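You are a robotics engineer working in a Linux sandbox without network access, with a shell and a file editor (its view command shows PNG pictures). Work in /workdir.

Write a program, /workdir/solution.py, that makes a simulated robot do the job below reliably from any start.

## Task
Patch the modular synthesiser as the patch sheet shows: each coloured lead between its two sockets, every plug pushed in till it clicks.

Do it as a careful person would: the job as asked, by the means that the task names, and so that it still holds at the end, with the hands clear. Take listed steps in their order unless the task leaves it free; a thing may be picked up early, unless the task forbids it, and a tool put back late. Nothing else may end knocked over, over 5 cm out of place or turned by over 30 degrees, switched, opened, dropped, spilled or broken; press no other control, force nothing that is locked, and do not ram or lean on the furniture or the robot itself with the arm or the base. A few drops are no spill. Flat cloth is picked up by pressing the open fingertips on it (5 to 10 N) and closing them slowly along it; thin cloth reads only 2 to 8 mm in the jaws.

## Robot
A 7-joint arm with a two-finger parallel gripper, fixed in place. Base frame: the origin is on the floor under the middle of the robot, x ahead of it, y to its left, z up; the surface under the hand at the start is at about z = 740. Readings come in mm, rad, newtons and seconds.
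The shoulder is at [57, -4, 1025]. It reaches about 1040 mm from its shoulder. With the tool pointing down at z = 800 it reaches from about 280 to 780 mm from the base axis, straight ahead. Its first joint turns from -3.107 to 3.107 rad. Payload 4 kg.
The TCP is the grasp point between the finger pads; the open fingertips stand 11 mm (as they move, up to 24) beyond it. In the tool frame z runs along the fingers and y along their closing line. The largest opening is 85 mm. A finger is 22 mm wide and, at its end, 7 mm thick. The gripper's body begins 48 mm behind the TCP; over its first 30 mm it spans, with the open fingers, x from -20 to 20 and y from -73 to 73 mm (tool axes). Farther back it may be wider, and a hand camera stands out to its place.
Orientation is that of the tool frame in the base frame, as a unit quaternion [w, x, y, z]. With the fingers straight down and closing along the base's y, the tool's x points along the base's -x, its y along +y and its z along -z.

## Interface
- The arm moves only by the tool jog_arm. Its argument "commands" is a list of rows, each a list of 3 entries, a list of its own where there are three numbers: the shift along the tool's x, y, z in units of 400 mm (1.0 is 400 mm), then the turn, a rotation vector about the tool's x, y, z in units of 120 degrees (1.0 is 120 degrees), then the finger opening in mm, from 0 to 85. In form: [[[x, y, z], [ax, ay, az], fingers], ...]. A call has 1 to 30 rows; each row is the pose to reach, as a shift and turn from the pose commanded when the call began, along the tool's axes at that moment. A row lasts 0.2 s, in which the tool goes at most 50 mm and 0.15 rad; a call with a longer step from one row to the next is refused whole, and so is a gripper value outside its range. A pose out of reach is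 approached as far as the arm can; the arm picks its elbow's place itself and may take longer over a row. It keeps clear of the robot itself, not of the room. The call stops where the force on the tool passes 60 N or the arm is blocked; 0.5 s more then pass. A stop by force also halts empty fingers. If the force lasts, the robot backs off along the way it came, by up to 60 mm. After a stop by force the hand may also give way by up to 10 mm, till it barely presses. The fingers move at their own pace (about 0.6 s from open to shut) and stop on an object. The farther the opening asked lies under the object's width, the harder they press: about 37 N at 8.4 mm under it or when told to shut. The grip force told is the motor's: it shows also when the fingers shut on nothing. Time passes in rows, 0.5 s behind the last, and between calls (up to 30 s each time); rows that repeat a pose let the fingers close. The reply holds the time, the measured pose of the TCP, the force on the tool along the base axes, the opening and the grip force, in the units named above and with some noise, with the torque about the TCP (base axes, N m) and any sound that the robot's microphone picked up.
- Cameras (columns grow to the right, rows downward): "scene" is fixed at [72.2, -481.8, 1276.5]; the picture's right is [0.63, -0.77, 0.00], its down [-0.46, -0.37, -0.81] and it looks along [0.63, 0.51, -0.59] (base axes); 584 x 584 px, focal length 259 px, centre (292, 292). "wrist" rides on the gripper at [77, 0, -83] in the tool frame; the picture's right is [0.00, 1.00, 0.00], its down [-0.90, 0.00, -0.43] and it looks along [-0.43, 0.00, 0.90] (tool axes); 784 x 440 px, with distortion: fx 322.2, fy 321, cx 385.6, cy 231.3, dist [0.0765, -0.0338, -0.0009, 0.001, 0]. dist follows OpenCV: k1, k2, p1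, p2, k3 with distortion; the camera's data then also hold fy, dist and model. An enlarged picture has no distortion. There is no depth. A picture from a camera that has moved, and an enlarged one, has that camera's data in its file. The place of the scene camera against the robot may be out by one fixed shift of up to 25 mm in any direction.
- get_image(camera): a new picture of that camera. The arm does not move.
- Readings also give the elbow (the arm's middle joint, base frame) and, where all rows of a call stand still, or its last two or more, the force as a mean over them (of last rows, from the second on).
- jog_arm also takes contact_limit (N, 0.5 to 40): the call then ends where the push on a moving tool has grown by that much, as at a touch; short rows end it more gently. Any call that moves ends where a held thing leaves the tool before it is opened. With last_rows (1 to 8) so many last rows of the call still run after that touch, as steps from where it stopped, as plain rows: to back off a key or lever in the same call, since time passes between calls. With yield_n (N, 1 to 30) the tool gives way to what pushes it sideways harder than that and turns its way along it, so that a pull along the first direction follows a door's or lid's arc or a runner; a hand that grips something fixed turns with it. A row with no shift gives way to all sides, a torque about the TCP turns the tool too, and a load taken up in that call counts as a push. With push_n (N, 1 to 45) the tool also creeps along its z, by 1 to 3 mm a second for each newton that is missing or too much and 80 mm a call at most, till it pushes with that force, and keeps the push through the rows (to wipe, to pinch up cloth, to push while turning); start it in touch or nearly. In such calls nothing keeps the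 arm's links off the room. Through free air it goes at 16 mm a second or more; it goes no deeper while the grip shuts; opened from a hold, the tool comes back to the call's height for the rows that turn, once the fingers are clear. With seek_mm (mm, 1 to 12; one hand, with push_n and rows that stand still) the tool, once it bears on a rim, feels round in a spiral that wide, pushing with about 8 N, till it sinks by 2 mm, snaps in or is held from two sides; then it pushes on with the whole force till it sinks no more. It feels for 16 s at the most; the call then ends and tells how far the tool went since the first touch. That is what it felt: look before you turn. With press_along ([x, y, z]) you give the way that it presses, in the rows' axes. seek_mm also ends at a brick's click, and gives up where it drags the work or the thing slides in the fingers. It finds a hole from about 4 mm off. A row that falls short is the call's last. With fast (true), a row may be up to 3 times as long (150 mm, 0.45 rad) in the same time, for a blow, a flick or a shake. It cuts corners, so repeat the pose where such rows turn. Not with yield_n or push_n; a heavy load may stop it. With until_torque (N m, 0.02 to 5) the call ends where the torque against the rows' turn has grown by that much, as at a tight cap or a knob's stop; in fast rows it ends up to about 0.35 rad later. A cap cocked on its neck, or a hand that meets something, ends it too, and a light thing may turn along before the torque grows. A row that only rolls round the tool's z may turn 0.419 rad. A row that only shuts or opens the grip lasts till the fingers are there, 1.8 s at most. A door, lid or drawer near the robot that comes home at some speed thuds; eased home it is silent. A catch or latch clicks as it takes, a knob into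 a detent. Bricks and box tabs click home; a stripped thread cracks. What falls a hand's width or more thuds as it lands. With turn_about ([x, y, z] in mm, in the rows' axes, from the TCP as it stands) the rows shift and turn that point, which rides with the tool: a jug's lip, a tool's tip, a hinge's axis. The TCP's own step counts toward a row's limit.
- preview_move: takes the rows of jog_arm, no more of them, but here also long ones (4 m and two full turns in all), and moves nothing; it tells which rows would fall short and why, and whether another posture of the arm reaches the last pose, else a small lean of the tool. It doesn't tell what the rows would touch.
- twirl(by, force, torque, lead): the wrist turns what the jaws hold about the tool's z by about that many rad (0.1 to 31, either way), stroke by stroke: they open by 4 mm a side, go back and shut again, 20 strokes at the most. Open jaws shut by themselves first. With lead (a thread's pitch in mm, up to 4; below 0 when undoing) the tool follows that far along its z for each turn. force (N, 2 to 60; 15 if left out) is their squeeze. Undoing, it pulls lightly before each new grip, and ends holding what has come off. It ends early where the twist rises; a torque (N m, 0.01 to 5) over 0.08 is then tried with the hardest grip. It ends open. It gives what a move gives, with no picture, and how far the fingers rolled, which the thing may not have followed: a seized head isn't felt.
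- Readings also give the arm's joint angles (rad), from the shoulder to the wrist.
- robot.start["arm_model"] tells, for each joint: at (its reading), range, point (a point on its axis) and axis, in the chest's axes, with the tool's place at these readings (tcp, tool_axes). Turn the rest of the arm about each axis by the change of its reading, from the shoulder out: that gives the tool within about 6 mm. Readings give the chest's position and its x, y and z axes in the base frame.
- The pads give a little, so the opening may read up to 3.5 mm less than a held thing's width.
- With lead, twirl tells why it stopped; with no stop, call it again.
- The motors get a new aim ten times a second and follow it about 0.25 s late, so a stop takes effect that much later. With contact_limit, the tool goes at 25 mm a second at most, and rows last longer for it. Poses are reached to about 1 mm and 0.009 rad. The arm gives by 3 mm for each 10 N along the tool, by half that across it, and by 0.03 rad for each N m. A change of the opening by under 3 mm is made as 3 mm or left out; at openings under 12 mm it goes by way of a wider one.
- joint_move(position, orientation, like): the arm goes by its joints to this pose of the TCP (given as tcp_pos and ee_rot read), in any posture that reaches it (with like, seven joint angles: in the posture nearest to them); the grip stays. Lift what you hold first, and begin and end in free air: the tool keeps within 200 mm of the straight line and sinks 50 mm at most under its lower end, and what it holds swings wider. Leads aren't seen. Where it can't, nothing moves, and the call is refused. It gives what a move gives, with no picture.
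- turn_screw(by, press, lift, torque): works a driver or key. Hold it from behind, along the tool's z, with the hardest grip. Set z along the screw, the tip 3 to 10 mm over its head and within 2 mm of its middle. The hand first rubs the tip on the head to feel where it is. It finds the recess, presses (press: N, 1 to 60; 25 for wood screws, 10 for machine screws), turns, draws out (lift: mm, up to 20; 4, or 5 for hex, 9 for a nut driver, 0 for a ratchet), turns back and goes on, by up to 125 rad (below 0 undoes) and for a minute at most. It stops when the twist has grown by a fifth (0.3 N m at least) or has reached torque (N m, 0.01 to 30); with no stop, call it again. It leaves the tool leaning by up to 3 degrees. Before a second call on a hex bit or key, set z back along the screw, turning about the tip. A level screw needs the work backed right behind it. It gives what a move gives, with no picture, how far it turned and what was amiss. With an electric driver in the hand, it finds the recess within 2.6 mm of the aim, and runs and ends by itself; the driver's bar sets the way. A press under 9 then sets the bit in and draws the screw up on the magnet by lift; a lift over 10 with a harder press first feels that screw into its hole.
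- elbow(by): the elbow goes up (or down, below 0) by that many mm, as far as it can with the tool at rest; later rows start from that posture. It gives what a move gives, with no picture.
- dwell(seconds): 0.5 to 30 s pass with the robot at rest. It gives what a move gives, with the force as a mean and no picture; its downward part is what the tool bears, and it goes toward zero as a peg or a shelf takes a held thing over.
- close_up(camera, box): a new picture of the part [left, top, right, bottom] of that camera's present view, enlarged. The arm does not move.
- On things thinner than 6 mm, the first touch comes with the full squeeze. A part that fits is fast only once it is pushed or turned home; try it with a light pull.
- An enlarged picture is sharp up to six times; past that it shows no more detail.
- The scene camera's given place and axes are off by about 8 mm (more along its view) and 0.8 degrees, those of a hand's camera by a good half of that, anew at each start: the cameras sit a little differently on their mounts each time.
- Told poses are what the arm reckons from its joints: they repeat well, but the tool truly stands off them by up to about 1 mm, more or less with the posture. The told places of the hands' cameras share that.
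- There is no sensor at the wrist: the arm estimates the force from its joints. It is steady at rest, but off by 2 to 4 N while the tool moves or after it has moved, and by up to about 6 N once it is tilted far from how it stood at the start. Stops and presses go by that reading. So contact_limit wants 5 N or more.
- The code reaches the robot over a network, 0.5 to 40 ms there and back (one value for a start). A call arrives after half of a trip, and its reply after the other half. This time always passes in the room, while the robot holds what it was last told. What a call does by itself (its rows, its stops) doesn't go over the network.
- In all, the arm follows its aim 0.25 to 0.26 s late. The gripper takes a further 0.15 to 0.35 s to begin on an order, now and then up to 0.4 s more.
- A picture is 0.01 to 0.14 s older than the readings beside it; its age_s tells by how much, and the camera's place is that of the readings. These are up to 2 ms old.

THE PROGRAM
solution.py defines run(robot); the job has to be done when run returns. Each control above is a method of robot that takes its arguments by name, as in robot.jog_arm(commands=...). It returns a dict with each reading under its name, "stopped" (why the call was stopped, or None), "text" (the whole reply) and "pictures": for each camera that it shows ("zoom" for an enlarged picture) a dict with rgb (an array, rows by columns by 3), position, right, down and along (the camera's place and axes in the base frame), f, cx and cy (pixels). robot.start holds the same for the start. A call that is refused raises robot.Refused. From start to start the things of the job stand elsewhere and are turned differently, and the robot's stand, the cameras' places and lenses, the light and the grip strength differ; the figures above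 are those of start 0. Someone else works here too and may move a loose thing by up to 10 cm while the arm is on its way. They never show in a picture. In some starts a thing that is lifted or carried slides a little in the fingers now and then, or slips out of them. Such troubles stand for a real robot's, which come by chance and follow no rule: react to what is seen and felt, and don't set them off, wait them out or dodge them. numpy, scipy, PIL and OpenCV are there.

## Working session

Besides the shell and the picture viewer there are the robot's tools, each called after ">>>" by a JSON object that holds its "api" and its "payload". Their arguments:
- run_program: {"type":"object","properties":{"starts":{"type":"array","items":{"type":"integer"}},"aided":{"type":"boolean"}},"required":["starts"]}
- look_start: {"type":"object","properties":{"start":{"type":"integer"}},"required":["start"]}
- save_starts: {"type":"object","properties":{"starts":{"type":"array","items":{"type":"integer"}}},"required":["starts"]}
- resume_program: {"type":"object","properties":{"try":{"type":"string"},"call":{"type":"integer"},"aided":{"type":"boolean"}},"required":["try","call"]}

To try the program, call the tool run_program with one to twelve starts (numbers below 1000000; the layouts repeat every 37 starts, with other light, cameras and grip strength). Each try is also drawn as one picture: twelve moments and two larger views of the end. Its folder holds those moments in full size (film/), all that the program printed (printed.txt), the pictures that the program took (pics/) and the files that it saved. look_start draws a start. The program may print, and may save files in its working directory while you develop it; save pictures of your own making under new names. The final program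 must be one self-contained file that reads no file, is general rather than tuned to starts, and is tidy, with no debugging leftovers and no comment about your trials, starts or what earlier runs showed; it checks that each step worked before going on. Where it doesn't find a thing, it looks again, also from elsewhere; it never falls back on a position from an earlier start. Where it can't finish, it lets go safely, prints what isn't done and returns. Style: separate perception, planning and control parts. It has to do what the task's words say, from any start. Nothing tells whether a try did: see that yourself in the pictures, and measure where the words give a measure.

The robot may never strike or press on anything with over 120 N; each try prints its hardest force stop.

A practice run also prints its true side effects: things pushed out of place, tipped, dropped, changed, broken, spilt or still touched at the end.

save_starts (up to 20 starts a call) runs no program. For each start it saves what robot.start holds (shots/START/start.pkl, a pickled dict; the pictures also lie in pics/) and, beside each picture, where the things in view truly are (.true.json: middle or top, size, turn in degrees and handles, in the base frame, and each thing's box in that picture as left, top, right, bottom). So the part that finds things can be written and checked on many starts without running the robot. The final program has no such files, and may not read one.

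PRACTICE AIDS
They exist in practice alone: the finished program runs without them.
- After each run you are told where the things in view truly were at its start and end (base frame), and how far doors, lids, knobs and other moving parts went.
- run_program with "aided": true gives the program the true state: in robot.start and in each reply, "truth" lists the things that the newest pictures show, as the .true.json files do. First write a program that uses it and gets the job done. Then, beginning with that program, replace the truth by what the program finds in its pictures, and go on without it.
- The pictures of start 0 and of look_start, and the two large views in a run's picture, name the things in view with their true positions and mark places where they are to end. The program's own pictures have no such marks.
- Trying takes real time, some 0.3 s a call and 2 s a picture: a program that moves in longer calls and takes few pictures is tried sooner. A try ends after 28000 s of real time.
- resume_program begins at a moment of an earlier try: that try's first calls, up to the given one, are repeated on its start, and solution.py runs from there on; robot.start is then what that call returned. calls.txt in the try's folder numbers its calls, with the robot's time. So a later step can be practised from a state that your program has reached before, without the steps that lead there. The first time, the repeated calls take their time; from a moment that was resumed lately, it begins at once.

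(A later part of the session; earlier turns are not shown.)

```bash
cd /workdir/dev; ls -la . src; wc -l src/*.py; cat mk.sh
```

```text
.:
total 43700
drwxr-xr-x 4 agent agent    4096 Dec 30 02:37 .
drwxr-xr-x 7 agent agent    4096 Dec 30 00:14 ..
-rw-r--r-- 1 agent agent    2554 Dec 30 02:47 a.txt
-rw-r--r-- 1 agent agent    3000 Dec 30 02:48 b.txt
-rw-r--r-- 1 agent agent    1592 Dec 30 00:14 base.py
-rw-r--r-- 1 agent agent  109143 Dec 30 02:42 built.py
-rw-r--r-- 1 agent agent     224 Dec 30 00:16 cal0.npy
-rw-r--r-- 1 agent agent    1079 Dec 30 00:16 cal0.pkl
-rw-r--r-- 1 agent agent    3976 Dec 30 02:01 dbg.py
-rw-r--r-- 1 agent agent    1268 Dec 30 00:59 ev.py
-rw-r--r-- 1 agent agent    1395 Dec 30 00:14 ex1.py
-rw-r--r-- 1 agent agent    2419 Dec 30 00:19 ex2.py
-rw-r--r-- 1 agent agent    1608 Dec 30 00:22 ex3.py
-rw-r--r-- 1 agent agent    1795 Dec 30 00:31 ex4.py
-rw-r--r-- 1 agent agent     509 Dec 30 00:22 exlib.py
-rw-r--r-- 1 agent agent     743 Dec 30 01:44 exp.py
-rw-r--r-- 1 agent agent     956 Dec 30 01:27 exp_feet.py
-rw-r--r-- 1 agent agent    1396 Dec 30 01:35 exp_lift.py
-rw-r--r-- 1 agent agent    1689 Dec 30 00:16 geo.py
-rw-r--r-- 1 agent agent     940 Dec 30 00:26 kin.py
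-rw-r--r-- 1 agent agent     749 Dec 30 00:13 lay.py
-rw-r--r-- 1 agent agent    2162 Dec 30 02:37 lib.py
-rw-r--r-- 1 agent agent     531 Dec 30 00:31 logwrap.py
-rw-r--r-- 1 agent agent 4385469 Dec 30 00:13 m_scene_0.png
-rw-r--r-- 1 agent agent 4545178 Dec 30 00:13 m_scene_18.png
-rw-r--r-- 1 agent agent 4714709 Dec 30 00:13 m_scene_27.png
-rw-r--r-- 1 agent agent  601297 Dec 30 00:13 m_scene_36.png
-rw-r--r-- 1 agent agent 4635369 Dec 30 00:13 m_scene_9.png
-rw-r--r-- 1 agent agent 3959655 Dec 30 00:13 m_wrist_0.png
-rw-r--r-- 1 agent agent 3796244 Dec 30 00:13 m_wrist_16.png
-rw-r--r-- 1 agent agent 3927388 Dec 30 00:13 m_wrist_24.png
-rw-r--r-- 1 agent agent 2539030 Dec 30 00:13 m_wrist_32.png
-rw-r--r-- 1 agent agent 4021119 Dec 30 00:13 m_wrist_8.png
-rwxr-xr-x 1 agent agent     333 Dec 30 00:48 mk.sh
-rw-r--r-- 1 agent agent     843 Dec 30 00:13 mont.py
-rw-r--r-- 1 agent agent 3811001 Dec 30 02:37 o.png
-rw-r--r-- 1 agent agent 2758808 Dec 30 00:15 o2.png
-rw-r--r-- 1 agent agent    1831 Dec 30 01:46 off.py
-rw-r--r-- 1 agent agent    1441 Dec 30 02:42 offplan.py
-rw-r--r-- 1 agent agent  199191 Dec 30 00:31 p1.png
-rw-r--r-- 1 agent agent   88271 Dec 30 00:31 p3.png
-rw-r--r-- 1 agent agent  182970 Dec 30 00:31 p32.png
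-rw-r--r-- 1 agent agent  153652 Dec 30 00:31 p36.png
-rw-r--r-- 1 agent agent  146209 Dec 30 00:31 p4.png
-rw-r--r-- 1 agent agent     609 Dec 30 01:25 q.py
-rw-r--r-- 1 agent agent     477 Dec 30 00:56 sh.py
-rw-r--r-- 1 agent agent     445 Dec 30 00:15 show.py
drwxr-xr-x 2 agent agent    4096 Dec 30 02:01 src
drwxr-xr-x 2 agent agent    4096 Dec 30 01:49 src_v1
-rw-r--r-- 1 agent agent    3907 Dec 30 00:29 synths.pkl
-rw-r--r-- 1 agent agent     843 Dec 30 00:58 t.py
-rw-r--r-- 1 agent agent     866 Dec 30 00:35 t2.py
-rwxr-xr-x 1 agent agent     588 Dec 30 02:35 tr.sh
-rw-r--r-- 1 agent agent    1773 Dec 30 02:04 why.py

src:
total 136
drwxr-xr-x 2 agent agent  4096 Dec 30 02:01 .
drwxr-xr-x 4 agent agent  4096 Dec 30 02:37 ..
-rw-r--r-- 1 agent agent  7308 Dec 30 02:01 00_head.py
-rw-r--r-- 1 agent agent  5993 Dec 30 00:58 10_view.py
-rw-r--r-- 1 agent agent  6737 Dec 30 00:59 20_panel.py
-rw-r--r-- 1 agent agent  2463 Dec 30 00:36 30_sheet.py
-rw-r--r-- 1 agent agent  3539 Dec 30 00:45 34_desk.py
-rw-r--r-- 1 agent agent  9712 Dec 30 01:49 35_plugs.py
-rw-r--r-- 1 agent agent  4724 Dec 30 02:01 40_scene.py
-rw-r--r-- 1 agent agent 10623 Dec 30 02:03 50_kin.py
-rw-r--r-- 1 agent agent 10806 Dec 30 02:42 55_paths.py
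-rw-r--r-- 1 agent agent 18137 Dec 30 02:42 60_choice.py
-rw-r--r-- 1 agent agent  5558 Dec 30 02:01 70_arm.py
-rw-r--r-- 1 agent agent 23543 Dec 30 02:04 80_job.py
   219 src/00_head.py
   133 src/10_view.py
   141 src/20_panel.py
    56 src/30_sheet.py
    72 src/34_desk.py
   196 src/35_plugs.py
    89 src/40_scene.py
   215 src/50_kin.py
   221 src/55_paths.py
   313 src/60_choice.py
   131 src/70_arm.py
   517 src/80_job.py
  2303 total
#!/bin/bash
# mk.sh [maxrounds]  -> debug build ; mk.sh final -> clean build
cd /workdir/dev
if [ "$1" = final ]; then cat src/*.py > ../solution.py; else cat src/*.py dbg.py | sed "s/_MAXROUNDS=99/_MAXROUNDS=${1:-99}/" > ../solution.py; fi
python -c "import ast;ast.parse(open('/workdir/solution.py').read())"; wc -l ../solution.py
```

```bash
cd /workdir/dev; cat src/00_head.py src/10_view.py src/20_panel.py
```

```text
"""Patch a modular synthesiser as its patch sheet shows.

The hand camera is calibrated on the front panel, the sheet is read, and the
leads are fitted one by one.  A lead is lifted by one plug, its free plug is
laid down on a clear part of the desk, and both plugs are then pushed home.

The file has four parts: geometry, perception, planning and control.
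Lengths are in mm, forces in N, and angles in degrees unless named otherwise.
"""
import collections
import functools
import itertools
import math
from dataclasses import dataclass, replace

import cv2
import numpy as np
from scipy.optimize import least_squares
from scipy.spatial.transform import Rotation

# =============================================================================
# Geometry: the shapes of the things, and frames
# =============================================================================

UP = np.array([0.0, 0.0, 1.0])
NOMINAL_DESK_Z = 740.0

# The front panel, in panel axes: along the socket row, up the slope, outward.
SOCKET_COUNT = 12
SOCKET_PITCH = 36.0
SOCKET_HEIGHT = 57.0
PANEL_SLOPE = 55.0
MODULE_EDGES = (-216.0, -144.0, -72.0, 36.0, 108.0, 216.0)
MODULES = tuple(zip(MODULE_EDGES, MODULE_EDGES[1:]))
RINGS = np.array([[(i - 5.5) * SOCKET_PITCH, 0.0, 0.0] for i in range(SOCKET_COUNT)])
LAMPS = np.array([[(a + b) / 2, 49.8, 1.5] for a, b in MODULES])
SCREWS = np.array([[x, y, 0.6] for a, b in MODULES for x in (a + 5, b - 5) for y in (-28.1, 79.1)])

# The case, measured from the middle of the socket row.
CASE_HALF_WIDTH = 230.0
CASE_FRONT = 23.0
CASE_BACK = 146.0
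CASE_HEIGHT = 128.0
CHEEK_WIDTH = 14.0
FOOT_ASIDE, FOOT_FRONT = 190.0, -2.0

# A plug, measured along its axis backward from the shoulder behind the pin.
PIN_LENGTH = 30.0
BODY_FRONT, BODY_BACK, BOOT_END = 6.2, 33.9, 44.0
BODY_RADIUS = 7.1
PLUG_WIDTH = 15.0
AXIS_HEIGHT = 7.3
GRIP_POINT = 21.0
CORD_LENGTH = {"red": 350.0, "yellow": 410.0, "blue": 350.0, "green": 350.0, "purple": 350.0}

# The hand, in tool axes.
CAMERA_PLACE = np.array([77.0, 0.0, -83.0])
CAMERA_LEAN = 25.6
FINGER_TIP = 23.5
FINGER_HALF_WIDTH = 11.0
FINGER_THICKNESS = 13.5


def unit(vector):
    return np.asarray(vector, float) / np.linalg.norm(vector)


def heading(azimuth):
    """The level unit vector with that azimuth."""
    angle = math.radians(azimuth)
    return np.array([math.cos(angle), math.sin(angle), 0.0])


def direction(azimuth, pitch):
    """The unit vector with that azimuth that rises by pitch."""
    angle = math.radians(pitch)
    return heading(azimuth) * math.cos(angle) + UP * math.sin(angle)


def azimuth_of(vector):
    return math.degrees(math.atan2(vector[1], vector[0]))


def wrap(angle):
    return (angle + 180.0) % 360.0 - 180.0


def turn_matrix(rotation_vector):
    return cv2.Rodrigues(np.asarray(rotation_vector, float))[0]


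def turn_vector(matrix):
    return Rotation.from_matrix(matrix).as_rotvec()


@dataclass(frozen=True)
class Pose:
    """A pose of the tool.

    The hand camera looks toward the azimuth, the fingers tilt from straight
    down toward it, and lean to its left.
    """
    place: np.ndarray
    azimuth: float
    tilt: float = 0.0
    lean: float = 0.0

    @property
    def axes(self):
        left = heading(self.azimuth + 90)
        fingers = direction(self.azimuth, self.tilt - 90)
        upright = np.column_stack([np.cross(left, fingers), left, fingers])
        return turn_matrix(heading(self.azimuth) * math.radians(self.lean)) @ upright

    @staticmethod
    def from_axes(place, axes):
        back = np.cross(axes[:, 1], UP)
        lean = math.degrees(math.asin(axes[2, 1]))
        tilt = math.degrees(math.asin(np.clip(axes[:, 2] @ unit(back), -1, 1)))
        return Pose(np.asarray(place, float), azimuth_of(back), tilt, lean)

    def shifted(self, shift):
        return replace(self, place=self.place + shift)

    def at_height(self, z):
        return self.shifted(UP * (z - self.place[2]))

    def turned_near(self, azimuth):
        """The same pose, its azimuth written as near as can be to the given one."""
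        return replace(self, azimuth=azimuth + wrap(self.azimuth - azimuth))

    def blend(self, other, share):
        mix = lambda a, b: a + (b - a) * share
        return Pose(mix(self.place, other.place), mix(self.azimuth, other.azimuth),
                    mix(self.tilt, other.tilt), mix(self.lean, other.lean))

    def to_base(self, points):
        return self.place + np.asarray(points) @ self.axes.T

    def to_tool(self, points):
        return (np.asarray(points) - self.place) @ self.axes


@dataclass(frozen=True)
class Synth:
    """Where the synthesiser stands: the middle of its socket row, and the
    azimuth in which one looks at its panel."""
    origin: np.ndarray
    azimuth: float

    @property
    def desk_z(self):
        return self.origin[2] - SOCKET_HEIGHT

    @property
    def panel_axes(self):
        along, slope = heading(self.azimuth - 90), direction(self.azimuth, PANEL_SLOPE)
        return np.column_stack([along, slope, np.cross(along, slope)])

    @property
    def inward(self):
        return -self.panel_axes[:, 2]

    @property
    def desk_axes(self):
        return np.column_stack([heading(self.azimuth - 90), -heading(self.azimuth), UP])

    def on_panel(self, points):
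        return self.origin + np.asarray(points) @ self.panel_axes.T

    def socket(self, number):
        return self.on_panel(RINGS[number - 1])

    def plug_at(self, number, colour, gap=0.0):
        """A plug in line with that socket, its shoulder so far from home."""
        return Plug(colour, self.socket(number) - self.inward * (GRIP_POINT + gap), self.inward)

    def on_desk(self, points):
        """Base coordinates of (to the right, in front of the sockets, over the desk)."""
        return self.origin - UP * SOCKET_HEIGHT + np.asarray(points) @ self.desk_axes.T

    def desk_coordinates(self, points):
        return (np.asarray(points) - self.origin + UP * SOCKET_HEIGHT) @ self.desk_axes

    def case_distance(self, points):
        """How far the points are outside the case (a lower bound near its edges)."""
        right, front, height = np.moveaxis(self.desk_coordinates(points), -1, 0)
        cheek = np.where(np.abs(right) > MODULE_EDGES[-1] - 3, 4.0, 0.0)
        panel = (np.asarray(points) - self.origin) @ self.panel_axes[:, 2] - cheek
        return np.maximum.reduce([np.abs(right) - CASE_HALF_WIDTH, front - CASE_FRONT,
                                  -front - CASE_BACK, height - CASE_HEIGHT, panel])


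@dataclass(frozen=True)
class Plug:
    """A plug: the place of its grip point, and the way that its pin points."""
    colour: str
    place: np.ndarray
    axis: np.ndarray

    @property
    def azimuth(self):
        return azimuth_of(self.axis)

    @property
    def pitch(self):
        return math.degrees(math.asin(np.clip(self.axis[2], -1, 1)))

    def point(self, behind_shoulder):
        """Points on the axis, so far behind the shoulder."""
        return self.place + np.multiply.outer(GRIP_POINT - np.asarray(behind_shoulder), self.axis)

    def in_tool(self, pose):
        return Plug(self.colour, pose.to_tool(self.place), self.axis @ pose.axes)

    def in_base(self, pose):
        return Plug(self.colour, pose.to_base(self.place), pose.axes @ self.axis)


# =============================================================================
# Perception: pictures and colours
# =============================================================================

# Colours as (log red/green, log blue/green), measured from the desk's wood.
LEAD_CHROMA = {"red": (0.88, 0.08), "yellow": (0.07, -1.0), "blue": (-0.55, 0.87),
               "green": (-0.85, -0.30), "purple": (0.40, 0.95)}
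GREY_CHROMA = (-0.13, 0.27)
USUAL_WOOD_CHROMA = (0.20, -0.36)


def chroma_of(rgb):
    logs = np.log(rgb.astype(np.float32) + 8)
    return np.stack([logs[..., 0] - logs[..., 1], logs[..., 2] - logs[..., 1]], axis=-1)


def blur(image, sigma):
    return cv2.GaussianBlur(image, (0, 0), sigma)


def disc(radius):
    return cv2.getStructuringElement(cv2.MORPH_ELLIPSE, (2 * radius + 1, 2 * radius + 1))


def peaks(response, radius, floor, most):
    """The (column, row) of the strongest local maxima."""
    rows, columns = np.nonzero((response >= cv2.dilate(response, disc(radius))) & (response > floor))
    order = np.argsort(-response[rows, columns])[:most]
    return np.column_stack([columns[order], rows[order]])


class Calibration:
    """What is learnt about the hand camera: its mounting error and colour cast."""

    def __init__(self):
        self.mount = np.zeros(6)
        self.wood = np.array(USUAL_WOOD_CHROMA, np.float32)

    def learn_wood(self, views, synth):
        right, front = np.meshgrid(np.arange(-300, 301, 6.0), np.arange(40, 141, 6.0))
        points = synth.on_desk(np.stack([right, front, 0 * right], axis=-1))
        samples = np.vstack([view.sample(view.rgb, points)[view.shows(points)] for view in views])
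        samples = samples[samples.mean(axis=1) > 60]
        if len(samples) > 200:
            self.wood = np.median(chroma_of(samples), axis=0)


class View:
    """A picture of the hand camera, with the geometry to measure in it."""

    def __init__(self, picture, calibration):
        self.rgb = np.ascontiguousarray(picture["rgb"])
        self.calibration = calibration
        self.told_place = np.array(picture["position"], float)
        u, _, vt = np.linalg.svd(np.column_stack([picture["right"], picture["down"], picture["along"]]))
        self.told_axes = u @ vt
        self.focal = np.array([picture["f"], picture.get("fy", picture["f"])], float)
        self.centre = np.array([picture["cx"], picture["cy"]], float)
        self.distortion = np.array(picture.get("dist", np.zeros(5)), float)
        self.size = np.array(self.rgb.shape[1::-1])
        self._colour_maps = {}

    def frame(self, mount=None):
        mount = self.calibration.mount if mount is None else mount
        return self.told_place + self.told_axes @ mount[:3], self.told_axes @ turn_matrix(mount[3:])

    @property
    def place(self):
        return self.frame()[0]

    def project(self, points, mount=None):
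        place, axes = self.frame(mount)
        local = (np.asarray(points) - place) @ axes
        depth = np.maximum(local[..., 2], 1e-3)
        x, y = local[..., 0] / depth, local[..., 1] / depth
        k1, k2, p1, p2, k3 = self.distortion
        r2 = np.minimum(x * x + y * y, 2.4)
        radial = 1 + r2 * (k1 + r2 * (k2 + r2 * k3))
        bent = np.stack([x * radial + 2 * p1 * x * y + p2 * (r2 + 2 * x * x),
                         y * radial + 2 * p2 * x * y + p1 * (r2 + 2 * y * y)], axis=-1)
        return np.clip(bent * self.focal + self.centre, -1e4, 1e4)

    def rays(self, pixels):
        matrix = np.array([[self.focal[0], 0, self.centre[0]], [0, self.focal[1], self.centre[1]], [0, 0, 1]])
        flat = cv2.undistortPoints(np.asarray(pixels, float).reshape(-1, 1, 2), matrix, self.distortion)
        rays = np.column_stack([flat.reshape(-1, 2), np.ones(len(flat))]) @ self.frame()[1].T
        return rays / np.linalg.norm(rays, axis=1, keepdims=True)

    def at_height(self, pixels, z):
        """Where the pixels' rays meet the level z."""
        rays = self.rays(pixels)
        return self.place + rays * ((z - self.place[2]) / np.minimum(rays[:, 2], -1e-3))[:, None]

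    def shows(self, points, border=2):
        pixels = self.project(points)
        return np.all((pixels >= border) & (pixels <= self.size - 1 - border), axis=-1)

    def mm_per_pixel(self, point):
        return np.linalg.norm(point - self.place) / self.focal[0]

    def sample(self, image, points):
        """The image's values at a grid of points in space; zero outside the picture."""
        pixels = self.project(points).astype(np.float32)
        return cv2.remap(image, pixels[..., 0], pixels[..., 1], cv2.INTER_LINEAR)

    def _map(self, name, make):
        key = (name, tuple(self.calibration.wood))
        if key not in self._colour_maps:
            self._colour_maps[key] = make().astype(np.float32)
        return self._colour_maps[key]

    @property
    def grey(self):
        return self._map("grey", lambda: self.rgb.mean(axis=2))

    @property
    def chroma(self):
        return self._map("chroma", lambda: chroma_of(blur(self.rgb.astype(np.float32), 0.6)) - self.calibration.wood)

    def colour(self, name):
        """For each pixel, from 0 to 1, how far it has the colour of that lead."""
        def make():
            plain = np.array(GREY_CHROMA if name in ("blue", "purple") else (0.0, 0.0))
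            span = np.array(LEAD_CHROMA[name]) - plain
            offset = (self.chroma - plain) / (span @ span)
            share, aside = offset @ span, np.abs(offset @ (-span[1], span[0]))
            return np.clip((share - 0.15) / 0.6, 0, 1) * np.clip((0.52 * share + 0.05 - aside) / 0.12, 0, 1)
        return self._map(name, make)

    def shade(self, name):
        """For each pixel, how dark it is in the channel in which that lead is darkest."""
        channel = np.argmin((LEAD_CHROMA[name][0] + USUAL_WOOD_CHROMA[0], 0, LEAD_CHROMA[name][1]))
        return self._map(("shade", channel), lambda: -np.log(blur(self.rgb[..., channel].astype(np.float32), 0.6) + 25))
# =============================================================================
# Perception: the front panel
# =============================================================================

def spot_pattern(inner, outer, margin, softness):
    """A ring (or a dot, with no inner radius) on a dark ground, in pixels."""
    half = int(math.ceil(outer + margin))
    radius = np.hypot(*np.mgrid[-half:half + 1, -half:half + 1])
    shape = np.clip(outer - radius + 0.5, 0, 1) * (np.clip(radius - inner + 0.5, 0, 1) if inner else 1)
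    return blur(shape.astype(np.float32), softness)


def likeness(image, pattern):
    """The normalised correlation with a pattern, centred on each pixel."""
    half = pattern.shape[0] // 2
    return cv2.copyMakeBorder(cv2.matchTemplate(image, pattern, cv2.TM_CCOEFF_NORMED),
                              half, half, half, half, cv2.BORDER_CONSTANT, value=0)


def redness(view):
    red, green, blue = np.moveaxis(view.rgb.astype(np.float32), -1, 0)
    return red - np.maximum(green, blue)


def guess_synths(view, socket_z):
    """Likely places of the synthesiser, from the pattern of its lamps and rings."""
    rings = np.max([likeness(view.grey, spot_pattern(r / 2, r, r / 4, 0.9))
                    for r in 4.5 * 1.25 ** np.arange(7)], axis=0)
    red = view.chroma[..., 0]
    lamps = np.max([blur(red, s) - blur(red, 3 * s) for s in (1.0, 2.0, 3.5)], axis=0)
    lamps *= blur(cv2.erode(view.grey, disc(3)), 4) < 0.6 * np.percentile(view.grey, 75)
    lamp_rise = Synth(np.zeros(3), 0).on_panel(LAMPS[0])[2]
    spots = peaks(lamps, 6, 0.12, 40)
    if len(spots) < 2:
        return []
    spots = view.at_height(spots, socket_z + lamp_rise)
    rings, lamps = cv2.dilate(rings, disc(3)), cv2.dilate(np.minimum(lamps / 0.25, 1), disc(3))
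    guesses = []
    for left, right in itertools.permutations(spots, 2):
        azimuth, gap = azimuth_of(right - left) + 90, np.linalg.norm(right - left)
        if heading(azimuth) @ (left - view.place) <= 0:
            continue
        for first, second in itertools.combinations(LAMPS, 2):
            if abs(gap / (second[0] - first[0]) - 1) < 0.07:
                origin = (left + right) / 2 - Synth(np.zeros(3), azimuth).on_panel((first + second) / 2)
                synth = Synth(origin, azimuth)
                score = (np.maximum(view.sample(rings, synth.on_panel(RINGS[None])) - 0.45, 0).sum()
                         + view.sample(lamps, synth.on_panel(LAMPS[None])).sum())
                guesses.append((score, synth))
    return [synth for _, synth in sorted(guesses, key=lambda guess: -guess[0])[:5]]


def match_marks(view, synth, reach):
    """Rings, lamps and screws near their expected places: (panel points, pixels)."""
    scale = 4.0
    softness = scale * max(0.35, 0.9 * view.mm_per_pixel(synth.origin))
    kinds = [(RINGS, view.grey, spot_pattern(3.7 * scale, 7.4 * scale, 2 * scale, softness), reach),
             (LAMPS, redness(view), spot_pattern(0, 2.8 * scale, 3 * scale, softness), reach)]
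    if reach < 4:
        kinds.append((SCREWS, view.grey, spot_pattern(0, 2.2 * scale, 1.2 * scale, softness), 2.5))
    marks, pixels = [], []
    for points, image, pattern, leeway in kinds:
        slack = int(leeway * scale)
        half = pattern.shape[0] // 2 + slack
        rows, columns = np.mgrid[-half:half + 1, -half:half + 1] / scale
        window = np.stack([columns, rows, 0 * rows], axis=-1)
        for point in points[view.shows(synth.on_panel(points), border=6)]:
            patch = view.sample(image, synth.on_panel(point + window))
            match = cv2.matchTemplate(patch, pattern, cv2.TM_CCOEFF_NORMED)
            _, best, _, (x, y) = cv2.minMaxLoc(match)
            if best < 0.8 or np.ptp(patch) < 15 or min(x, y) < 1 or max(x, y) > 2 * slack - 1:
                continue
            finer = [(a - c) / (2 * (a - 2 * b + c) - 1e-9)
                     for a, b, c in (match[y, x - 1:x + 2], match[y - 1:y + 2, x])]
            found = point + np.array([x + finer[0] - slack, y + finer[1] - slack, 0]) / scale
            marks.append(point)
            pixels.append(view.project(synth.on_panel(found)))
    return np.reshape(marks, (-1, 3)), np.reshape(pixels, (-1, 2))


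def fit_synth(views, synth, reach, height_doubt=1.0, calibrate=False):
    """Fit the panel to its marks in the views; returns the fit and the marks that agree.

    With calibrate, the camera's mounting error is fitted too.
    """
    calibration = views[0].calibration
    matches = [match_marks(view, synth, reach) for view in views]
    marks = np.vstack([found for found, _ in matches])
    if len(marks) < 3:
        return synth, marks[:0]
    doubt = np.array([30, 30, height_doubt, 10] + [4.0] * 3 + [0.008] * 3)[:10 if calibrate else 4]

    def errors(values):
        trial = Synth(synth.origin + values[:3], synth.azimuth + values[3])
        mount = values[4:] if calibrate else None
        return np.vstack([(view.project(trial.on_panel(found), mount) - pixels) * view.mm_per_pixel(synth.origin)
                          for view, (found, pixels) in zip(views, matches)])

    start = np.concatenate([np.zeros(4), calibration.mount])[:len(doubt)]
    values = least_squares(lambda v: np.concatenate([errors(v).ravel() / 0.6, v / doubt]),
                           start, loss="soft_l1", x_scale=doubt).x
    agreeing = marks[np.linalg.norm(errors(values), axis=1) < (4.0 if reach > 4 else 2.0)]
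    if calibrate:
        calibration.mount = values[4:]
    return Synth(synth.origin + values[:3], synth.azimuth + values[3]), agreeing


def count_of(kind, marks):
    return int(np.isin(marks[:, 1], kind[:, 1]).sum())


def socket_offset(view, synth, number):
    """How far that socket's ring shows from where it is thought to be, or None."""
    for mark, pixel in zip(*match_marks(view, synth, 6)):
        if np.array_equal(mark, RINGS[number - 1]):
            ray, away = view.rays([pixel])[0], synth.socket(number) - view.place
            return ray * (away @ synth.inward) / (ray @ synth.inward) - away
    return None


def find_synth(view, known=None):
    """The synthesiser as one picture shows it, or None.

    A known place is tried first; its height is then taken as measured.
    """
    socket_z = known.origin[2] if known else NOMINAL_DESK_Z + SOCKET_HEIGHT
    height_doubt = 0.3 if known else 10.0

    def guesses():
        if known:
            yield known
        yield from guess_synths(view, socket_z)

    for guess in guesses():
        synth, _ = fit_synth([view], guess, 9, height_doubt)
        synth, marks = fit_synth([view], synth, 3.5, height_doubt)
        if count_of(LAMPS, marks) >= 3 and len(marks) >= 9:
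            return synth
    return None
```

```bash
cd /workdir/dev; cat src/30_sheet.py src/34_desk.py src/35_plugs.py src/40_scene.py
```

```text
# =============================================================================
# Perception: the patch sheet
# =============================================================================

def ink_dots(view):
    """Round spots of ink on a light ground: their pixels and radii."""
    dark = blur(view.rgb.min(axis=2).astype(np.float32), 0.7)
    paper = cv2.morphologyEx(dark, cv2.MORPH_CLOSE, disc(14))
    depth = cv2.distanceTransform((dark < 0.62 * paper).astype(np.uint8), cv2.DIST_L2, 5)
    dots = peaks(blur(depth, 1.0), 5, 2.0, 400)
    return dots.astype(float), depth[dots[:, 1], dots[:, 0]]


def even_rows(dots, radii):
    """Rows of one dot for each socket, alike in size and evenly spaced."""
    for first, second in itertools.permutations(range(len(dots)), 2):
        pitch = np.linalg.norm(dots[second] - dots[first])
        if not 3 < pitch / radii[first] < 7:
            continue
        row = [first, second]
        while len(row) < SOCKET_COUNT and 0.6 < radii[row[-1]] / radii[row[-2]] < 1.6:
            recent = row[-3:]
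            step = (dots[recent[-1]] - dots[recent[0]]) / (len(recent) - 1)
            misses = np.linalg.norm(dots - dots[row[-1]] - step, axis=1)
            if misses.min() > 0.2 * pitch:
                break
            row.append(int(misses.argmin()))
        if len(row) == SOCKET_COUNT:
            yield dots[row]


def ink_colour(chroma):
    """The lead whose colour this is, measured from the paper; None for black."""
    if np.linalg.norm(chroma) < 0.4:
        return None
    return max(LEAD_CHROMA, key=lambda name: unit(np.subtract(LEAD_CHROMA[name], GREY_CHROMA)) @ chroma)


def read_sheet(view, synth):
    """The two sockets of each colour, from the sheet's drawing of the socket row, or None."""
    soft = blur(view.rgb.astype(np.float32), 1.2)
    paper = cv2.morphologyEx(soft, cv2.MORPH_CLOSE, disc(14))
    chroma = chroma_of(soft) - chroma_of(paper)
    for row in even_rows(*ink_dots(view)):
        left, right = view.rays(row[[0, -1]])
        if (right - left) @ synth.desk_axes[:, 0] < 0:
            continue
        patch = {}
        for number, (x, y) in enumerate(row.astype(int), start=1):
            patch.setdefault(ink_colour(chroma[y, x]), []).append(number)
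        patch.pop(None, None)
        if patch and all(len(sockets) == 2 for sockets in patch.values()):
            return {colour: tuple(sockets) for colour, sockets in patch.items()}
    return None


# =============================================================================
# Perception: the desk
# =============================================================================

DESK_CELL = 2.0
DESK_RIGHT, DESK_FRONT = np.arange(-660, 661, DESK_CELL), np.arange(-220, 401, DESK_CELL)


def desk_grid(height):
    """The desk coordinates of the cells of a map, at that height."""
    right, front = np.meshgrid(DESK_RIGHT, DESK_FRONT)
    return np.stack([right, front, np.full_like(right, height)], axis=-1)


def hidden_by_synth(view, synth, points):
    """Whether the case, or the room that seated plugs take, lies between the camera and the points."""
    points = np.asarray(points)
    rise = np.arange(4.0, CASE_HEIGHT, 8).reshape(-1, *[1] * points.ndim)
    line = points + (view.place - points) * rise / np.maximum(view.place[2] - points[..., 2:], 1)
    along, slope, outward = np.moveaxis((line - synth.origin) @ synth.panel_axes, -1, 0)
    seated = (np.abs(along) < MODULE_EDGES[-1]) & (np.abs(slope) < 9) & (outward < BODY_BACK)
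    return np.any((synth.case_distance(line) < 2) | seated, axis=0)


def well_seen(view, synth, points):
    """Whether the points of the desk are in the picture, unhidden, and not seen at a slant."""
    sight = view.place - points
    steep = sight[..., 2] > 0.55 * np.linalg.norm(sight, axis=-1)
    return view.shows(points, border=4) & steep & ~hidden_by_synth(view, synth, points)


def front_edge(views, synth, inside):
    """The desk's front edge, as a point on it and its outward normal.

    It is the line beyond the inside points along which all views show a step.
    """
    cells = synth.on_desk(desk_grid(0.0))
    steps, seen = 0.0, 0.0
    for view in views:
        shown = view.shows(cells, border=6)
        shade = cv2.GaussianBlur(np.log(view.sample(view.grey, cells) + 8), (0, 0), sigmaX=4, sigmaY=0.7)
        steps = steps + shown * np.minimum(np.abs(np.gradient(shade, axis=0)) / 0.04, 1)
        seen = seen + shown
    inside = synth.desk_coordinates(inside)
    columns = np.arange(len(DESK_RIGHT))
    best = (0.45, 0.0, inside[:, 1].max())
    for slope in np.arange(-0.3, 0.3, 0.004):
        fronts = np.arange((inside[:, 1] - slope * inside[:, 0]).max() - 10, DESK_FRONT[-1], DESK_CELL)
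        rows = np.rint((fronts[:, None] + slope * DESK_RIGHT - DESK_FRONT[0]) / DESK_CELL).astype(int)
        within = (rows >= 0) & (rows < len(DESK_FRONT))
        rows = rows * within
        support = (steps[rows, columns] * within).sum(axis=1) / ((seen[rows, columns] * within).sum(axis=1) + 100)
        if len(fronts):
            best = max(best, (support.max(), slope, fronts[support.argmax()]))
    _, slope, front = best
    return synth.on_desk((0, front, 0)), synth.desk_axes @ unit((-slope, 1, 0))


def lead_maps(views, synth):
    """For each colour, a map of the desk of where it shows; each cell is taken from the nearest view of it."""
    cells = synth.on_desk(desk_grid(3.0))
    coarse = cells[::4, ::4]
    nearness = []
    for view in views:
        seen = cv2.resize(well_seen(view, synth, coarse).astype(np.float32), cells.shape[1::-1]) > 0.9
        seen &= blur(view.sample(view.grey, cells), 4) > 0.35 * np.percentile(view.grey, 75)
        nearness.append(seen / np.linalg.norm(cells - view.place, axis=-1))
    nearest, seen = np.argmax(nearness, axis=0), np.max(nearness, axis=0) > 0
    return {colour: seen * np.choose(nearest, [view.sample(view.colour(colour), cells) for view in views])
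            for colour in LEAD_CHROMA}


# =============================================================================
# Perception: plugs
# =============================================================================

def grid(*axes):
    return np.array(list(itertools.product(*axes)), float)


# Points of a plug seen from above, as (behind the shoulder, aside), that have its colour or have not.
PLUG_BODY = grid((9, 14, 20, 26, 31), (-4.5, 0, 4.5))
PLUG_BOOT = grid((38, 42, 46), (0,))
PLUG_FLANKS = grid((10, 20, 30), (-13, 13))
PLUG_BOOT_FLANKS = grid((43, 47), (-8, 8))
PLUG_PIN = grid((-1, -6, -12), (-3, 0, 3))


def plug_on_desk(view, colour, spot):
    """The level plug near that spot that best fits the colours, and how well it does (0 to 1)."""
    trials = grid(np.arange(0, 360, 10), np.arange(-8, 9, 2), (-2, 0, 2))
    angles = np.radians(trials[:, 0])
    axes = np.column_stack([np.cos(angles), np.sin(angles), 0 * angles])
    sides = np.cross(UP, axes)
    places = spot + axes * trials[:, 1:2] + sides * trials[:, 2:]

    def share(pattern):
        points = (places[:, None] + axes[:, None] * (GRIP_POINT - pattern[:, :1])
                  + sides[:, None] * pattern[:, 1:])
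        return view.sample(view.colour(colour), points).mean(axis=1)

    scores = (0.7 * share(PLUG_BODY) + 0.3 * share(PLUG_BOOT) - 0.6 * share(PLUG_PIN)
              - 0.4 * share(PLUG_FLANKS) - 0.3 * share(PLUG_BOOT_FLANKS))
    best = scores.argmax()
    return Plug(colour, places[best], axes[best]), scores[best]


def body_outline(plug, eye):
    """Points on the outline of a plug's coloured body as seen from the eye, and their neighbours along it."""
    aside = unit(np.cross(plug.axis, eye - plug.place))
    toward = np.cross(aside, plug.axis)
    from_behind = (eye - plug.point(BODY_BACK)) @ plug.axis < 0
    back_arc = np.array((104, 114, 124, 134) if from_behind else (44, 52, 60, 68))
    sides = grid(np.linspace(BODY_FRONT + 3, BODY_BACK - 3, 6), (-87, 87))
    rims = np.vstack([grid((BODY_FRONT,), np.linspace(-56, 56, 8)), grid((BODY_BACK,), [*back_arc, *-back_arc])])

    def on_body(stations):
        angles = np.radians(stations[:, 1:])
        return plug.point(stations[:, 0]) + BODY_RADIUS * (toward * np.cos(angles) + aside * np.sin(angles))

    return on_body(np.vstack([sides, rims])), on_body(np.vstack([sides + (1, 0), rims + (0, 2)]))


def match_outline(view, plug, reach):
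    """For each point of the outline: its outward normal, the nearest edge of the colour, and whether it is one."""
    points, neighbours = map(view.project, body_outline(plug, view.place))
    normals = (neighbours - points) @ [[0, 1], [-1, 0]]
    normals /= np.linalg.norm(normals, axis=1, keepdims=True) + 1e-9
    normals *= np.sign(np.sum(normals * (points - points.mean(axis=0)), axis=1, keepdims=True))
    scale = view.mm_per_pixel(plug.place)
    gap = max(1.0, 0.4 / scale)
    count = math.ceil(2 * reach / scale / gap) + 4
    offsets = np.arange(-count, count + 1) * gap / 2
    lines = (points[:, None] + normals[:, None] * offsets[:, None]).astype(np.float32)
    colour, shade = (cv2.remap(image, lines[..., 0], lines[..., 1], cv2.INTER_LINEAR, borderMode=cv2.BORDER_REPLICATE)
                     for image in (view.colour(plug.colour), view.shade(plug.colour)))
    inner, outer = np.maximum.accumulate(colour, axis=1)[:, 2:-6], colour[:, 8:]
    falls = np.maximum(0.7 * (colour[:, 2:-6] - colour[:, 6:-2]) + 1.3 * (shade[:, 2:-6] - shade[:, 6:-2]), 0)
    falls *= np.clip(0.4 + inner / 0.25, 0, 1) * np.clip((0.8 - outer) / 0.5, 0, 1)
    offsets = offsets[4:-4]
    steepest = offsets[np.argmax(falls * (1 - 0.4 * np.abs(offsets) / offsets[-1]), axis=1)]
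    weights = falls * (np.abs(offsets - steepest[:, None]) < 1.2 * gap) + 1e-9
    edges = points + normals * (weights @ offsets / weights.sum(axis=1))[:, None]
    return normals, edges, weights.max(axis=1) > 0.3


def fit_plug(views, plug, frame, doubt, reaches=(4.0, 2.0, 1.2)):
    """Fit a plug to its outline in the views; returns the fit and the share of the outline that agrees.

    The doubt is how far it may lie off the given one: along the frame's three axes (mm), and
    turned about the frame's second and third (degrees).
    """
    doubt = np.array(doubt, float)
    values = np.zeros(5)

    def moved(change):
        change = change * doubt
        return Plug(plug.colour, plug.place + frame @ change[:3],
                    turn_matrix(frame[:, 1:] @ np.radians(change[3:])) @ plug.axis)

    def errors(change):
        trial = moved(change)
        return np.concatenate([
            np.sum(normals * (view.project(body_outline(trial, view.place)[0]) - edges), axis=1)
            * view.mm_per_pixel(trial.place) for view, (normals, edges, _) in zip(views, matches)])

    for reach in reaches:
        matches = [match_outline(view, moved(values), reach) for view in views]
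        found = np.concatenate([match[2] for match in matches])
        misses = errors(values)
        slopes = np.column_stack([(errors(values + step) - misses) / 0.01 for step in 0.01 * np.eye(5)])
        step = np.zeros(5)
        for tolerance in (reach, reach / 2, reach / 4):
            weights = found / (1 + ((misses + slopes @ step) / tolerance) ** 2) / 0.5 ** 2
            step = -np.linalg.solve((slopes.T * weights) @ slopes + np.eye(5), (slopes.T * weights) @ misses + values)
        values = values + step
    leeway = 0.4 + 0.5 * max(view.mm_per_pixel(plug.place) for view in views)
    return moved(values), float(np.mean(found & (np.abs(errors(values)) < leeway)))


def level_frame(azimuth):
    return np.column_stack([heading(azimuth), heading(azimuth + 90), UP])


def lying_plug(colour, spot, azimuth, desk_z):
    return Plug(colour, spot * (1, 1, 0) + UP * (desk_z + AXIS_HEIGHT), heading(azimuth))


def loose_plugs(view, synth, colour):
    """The plugs of that colour that one picture shows on the desk, each with a score."""
    spots = synth.on_desk(desk_grid(AXIS_HEIGHT))
    body = blur(view.sample(view.colour(colour), spots), 3.5 / DESK_CELL)
    found = []
    for column, row in peaks(body, int(12 / DESK_CELL), 0.5, 16):
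        spot = spots[row, column]
        if not well_seen(view, synth, spot):
            continue
        plug, score = plug_on_desk(view, colour, spot)
        if score > 0.4:
            plug, agreement = fit_plug([view], plug, level_frame(plug.azimuth), (5, 5, 0.5, 3, 15))
            if agreement > 0.5 and view.shows(plug.point([0, BOOT_END])).all():
                found.append((score * agreement / view.mm_per_pixel(spot) ** 0.5, plug))
    return found


def distinct_plugs(scored):
    """The best of each group of sightings of one plug, best first."""
    plugs = []
    for _, plug in sorted(scored, key=lambda sighting: -sighting[0]):
        if all(np.linalg.norm(plug.place - other.place) > 13 for other in plugs):
            plugs.append(plug)
    return plugs


def plug_close_up(views, plug, desk_z):
    """A loose plug as close views show it: flat on the desk, unless a raised one fits clearly better."""
    frame = level_frame(plug.azimuth)
    flat, flat_agreement = fit_plug(views, lying_plug(plug.colour, plug.place, plug.azimuth, desk_z), frame,
                                    (6, 6, 0.3, 0.5, 15))
    if flat_agreement > 0.85:
        return flat, flat_agreement
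    sight = unit(views[-1].place - plug.place)
    guesses = [Plug(plug.colour, plug.place + sight * rise / sight[2], direction(plug.azimuth, pitch))
               for rise, pitch in ((3, 0), (4, -12), (10, 0), (10, 15), (14, -22), (24, -35))]
    fits = [fit_plug(views, guess, frame, (8, 8, 8, 15, 15), (5.0, 3.0, 2.0, 1.2)) for guess in guesses]
    raised, agreement = max(fits, key=lambda fit: fit[1])
    clearly = agreement > flat_agreement + 0.1 and raised.place[2] > desk_z + AXIS_HEIGHT - 1.5
    return (raised, agreement) if clearly else (flat, flat_agreement)


def lead_volume(views, points):
    """For each of a grid of points in space, whether all the views show a lead of one colour there."""
    return np.max([np.min([view.sample(view.colour(colour), points) for view in views], axis=0)
                   for colour in LEAD_CHROMA], axis=0) > 0.5


def seated_gap(views, synth, number, colour):
    """How far the plug of that colour stands out from home in that socket; None where none shows there."""
    def filled(plug):
        shares = [0.0]
        for view in views:
            outline = body_outline(plug, view.place)[0]
            inside = outline + 0.3 * (plug.place - outline)
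            if view.shows(inside).all():
                shares.append(view.sample(view.colour(colour), inside[None]).mean())
        return max(shares)

    plug = max((synth.plug_at(number, colour, gap) for gap in (0, 7, 14, 21)), key=filled)
    if filled(plug) < 0.4:
        return None
    clear = [view for view in views if view.shows(plug.place)]
    plug, _ = fit_plug(clear, plug, synth.panel_axes[:, [2, 0, 1]], (8, 0.5, 0.5, 1, 1))
    return (synth.socket(number) - plug.point(0)) @ synth.inward


def held_plug(view, pose, expected):
    """The plug between the fingers, in tool axes, or None. It may have slid or turned about the closing line."""
    def fit(forward, down, turn):
        guess = Plug(expected.colour, expected.place + (forward, 0, down),
                     turn_matrix((0, math.radians(turn), 0)) @ expected.axis)
        return fit_plug([view], guess.in_base(pose), pose.axes, (6, 1.5, 4, 10, 1))

    plug, agreement = fit(0, 0, 0)
    if agreement < 0.8:
        plug, agreement = max(itertools.starmap(fit, grid((0, -6, 6), (0, -4, 4), (0, -15, 15))), key=lambda f: f[1])
    return plug.in_tool(pose) if agreement > 0.6 else None


# =============================================================================
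# Perception: the whole scene
# =============================================================================

@dataclass(frozen=True)
class Scene:
    """What a round of looks has shown: the colours in the sockets, the loose plugs, and maps of the cords."""
    synth: Synth
    edge: tuple
    seated: dict
    loose: dict
    maps: dict

    @staticmethod
    def seen_in(views, synth, seated, edge=None):
        loose = {}
        for colour in LEAD_CHROMA:
            plugs = distinct_plugs([found for view in views for found in loose_plugs(view, synth, colour)])
            loose[colour] = plugs[:2 - list(seated.values()).count(colour)]
        if edge is None:
            inside = [plug.place for plugs in loose.values() for plug in plugs]
            edge = front_edge(views, synth, np.array([synth.on_desk((0, 100, 0)), *inside]))
        return Scene(synth, edge, seated, loose, lead_maps(views, synth))

    def edge_margin(self, points):
        """How far the points lie inside the desk's front edge."""
        return (self.edge[0] - np.asarray(points)) @ self.edge[1]

    def covered(self, points, colours):
        """For each point, how far leads of those colours lie there."""
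        right, front, _ = self.synth.desk_coordinates(points).T
        rows = np.clip((front - DESK_FRONT[0]) / DESK_CELL + 0.5, 0, len(DESK_FRONT) - 1).astype(int)
        columns = np.clip((right - DESK_RIGHT[0]) / DESK_CELL + 0.5, 0, len(DESK_RIGHT) - 1).astype(int)
        return sum((self.maps[colour][rows, columns] for colour in colours), np.zeros(len(rows)))

    def plug_distance(self, points, ignored):
        """The least level distance from the points to the axis of a loose plug."""
        stations = np.linspace(-PIN_LENGTH, BOOT_END, 20)
        axes = [plug.point(stations) for plugs in self.loose.values() for plug in plugs
                if not any(plug is other for other in ignored)]
        if not axes:
            return math.inf
        return np.linalg.norm((np.vstack(axes)[:, None] - points)[..., :2], axis=-1).min()

    def lies_under(self, colour, other):
        """Whether the other lead crosses over this one, which then shows in two pieces there."""
        masks = [(self.maps[name] > 0.4).astype(np.uint8) for name in (colour, other)]
        meetings = cv2.dilate(cv2.dilate(masks[0], disc(2)) & cv2.dilate(masks[1], disc(2)), disc(4))
        count, labels = cv2.connectedComponents(meetings)
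        pieces = np.zeros(2)
        for label in range(1, count):
            pieces += [cv2.connectedComponents(mask * (labels == label))[0] for mask in masks]
        return pieces[0] > pieces[1]

    def entries(self, colour):
        """The places, in desk coordinates, where a cord of that colour goes under the case."""
        half, front = CASE_HALF_WIDTH + 10, CASE_FRONT + 10
        corners = [(-half, -CASE_BACK, 0), (-half, front, 0), (half, front, 0), (half, -CASE_BACK, 0)]
        ring = np.vstack([np.linspace(a, b, int(math.dist(a, b))) for a, b in zip(corners, corners[1:])])
        shown = np.flatnonzero(self.covered(self.synth.on_desk(ring), [colour]) > 0.4)
        return [ring[run].mean(axis=0) for run in np.split(shown, np.flatnonzero(np.diff(shown) > 6) + 1)
                if len(run) > 1]

    def ringed_foot(self, colour, leeway):
        """The side (1 right, -1 left, else 0) of the front foot round which that cord may lie.

        Its two strands then run to either side of the foot, and it is long enough to get behind it.
        """
        plugs = self.loose[colour]
        if len(plugs) < 2:
            return 0
        places = self.synth.desk_coordinates([plug.place for plug in plugs]) * (1, 1, 0)
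        for side, pair in itertools.product((1, -1), itertools.combinations(self.entries(colour), 2)):
            foot = np.array([side * FOOT_ASIDE, FOOT_FRONT, 0])
            strands = list(zip(places, min(pair, pair[::-1], key=lambda ends: sum(map(math.dist, places, ends)))))
            length = sum(math.dist(place, entry) + math.dist(entry, foot) for place, entry in strands)
            asides = [np.cross(unit(entry - place), foot - place)[2] for place, entry in strands]
            if length < CORD_LENGTH[colour] + 25 + leeway and min(asides) < leeway and max(asides) > -leeway:
                return side
        return 0

    def slack(self, colour, side):
        """How much longer a cord is than the straight way from its plugs round that foot."""
        foot = self.synth.on_desk((side * FOOT_ASIDE, FOOT_FRONT, 0))
        return CORD_LENGTH[colour] - 20 - sum(math.dist(plug.point(BOOT_END), foot) for plug in self.loose[colour])
```

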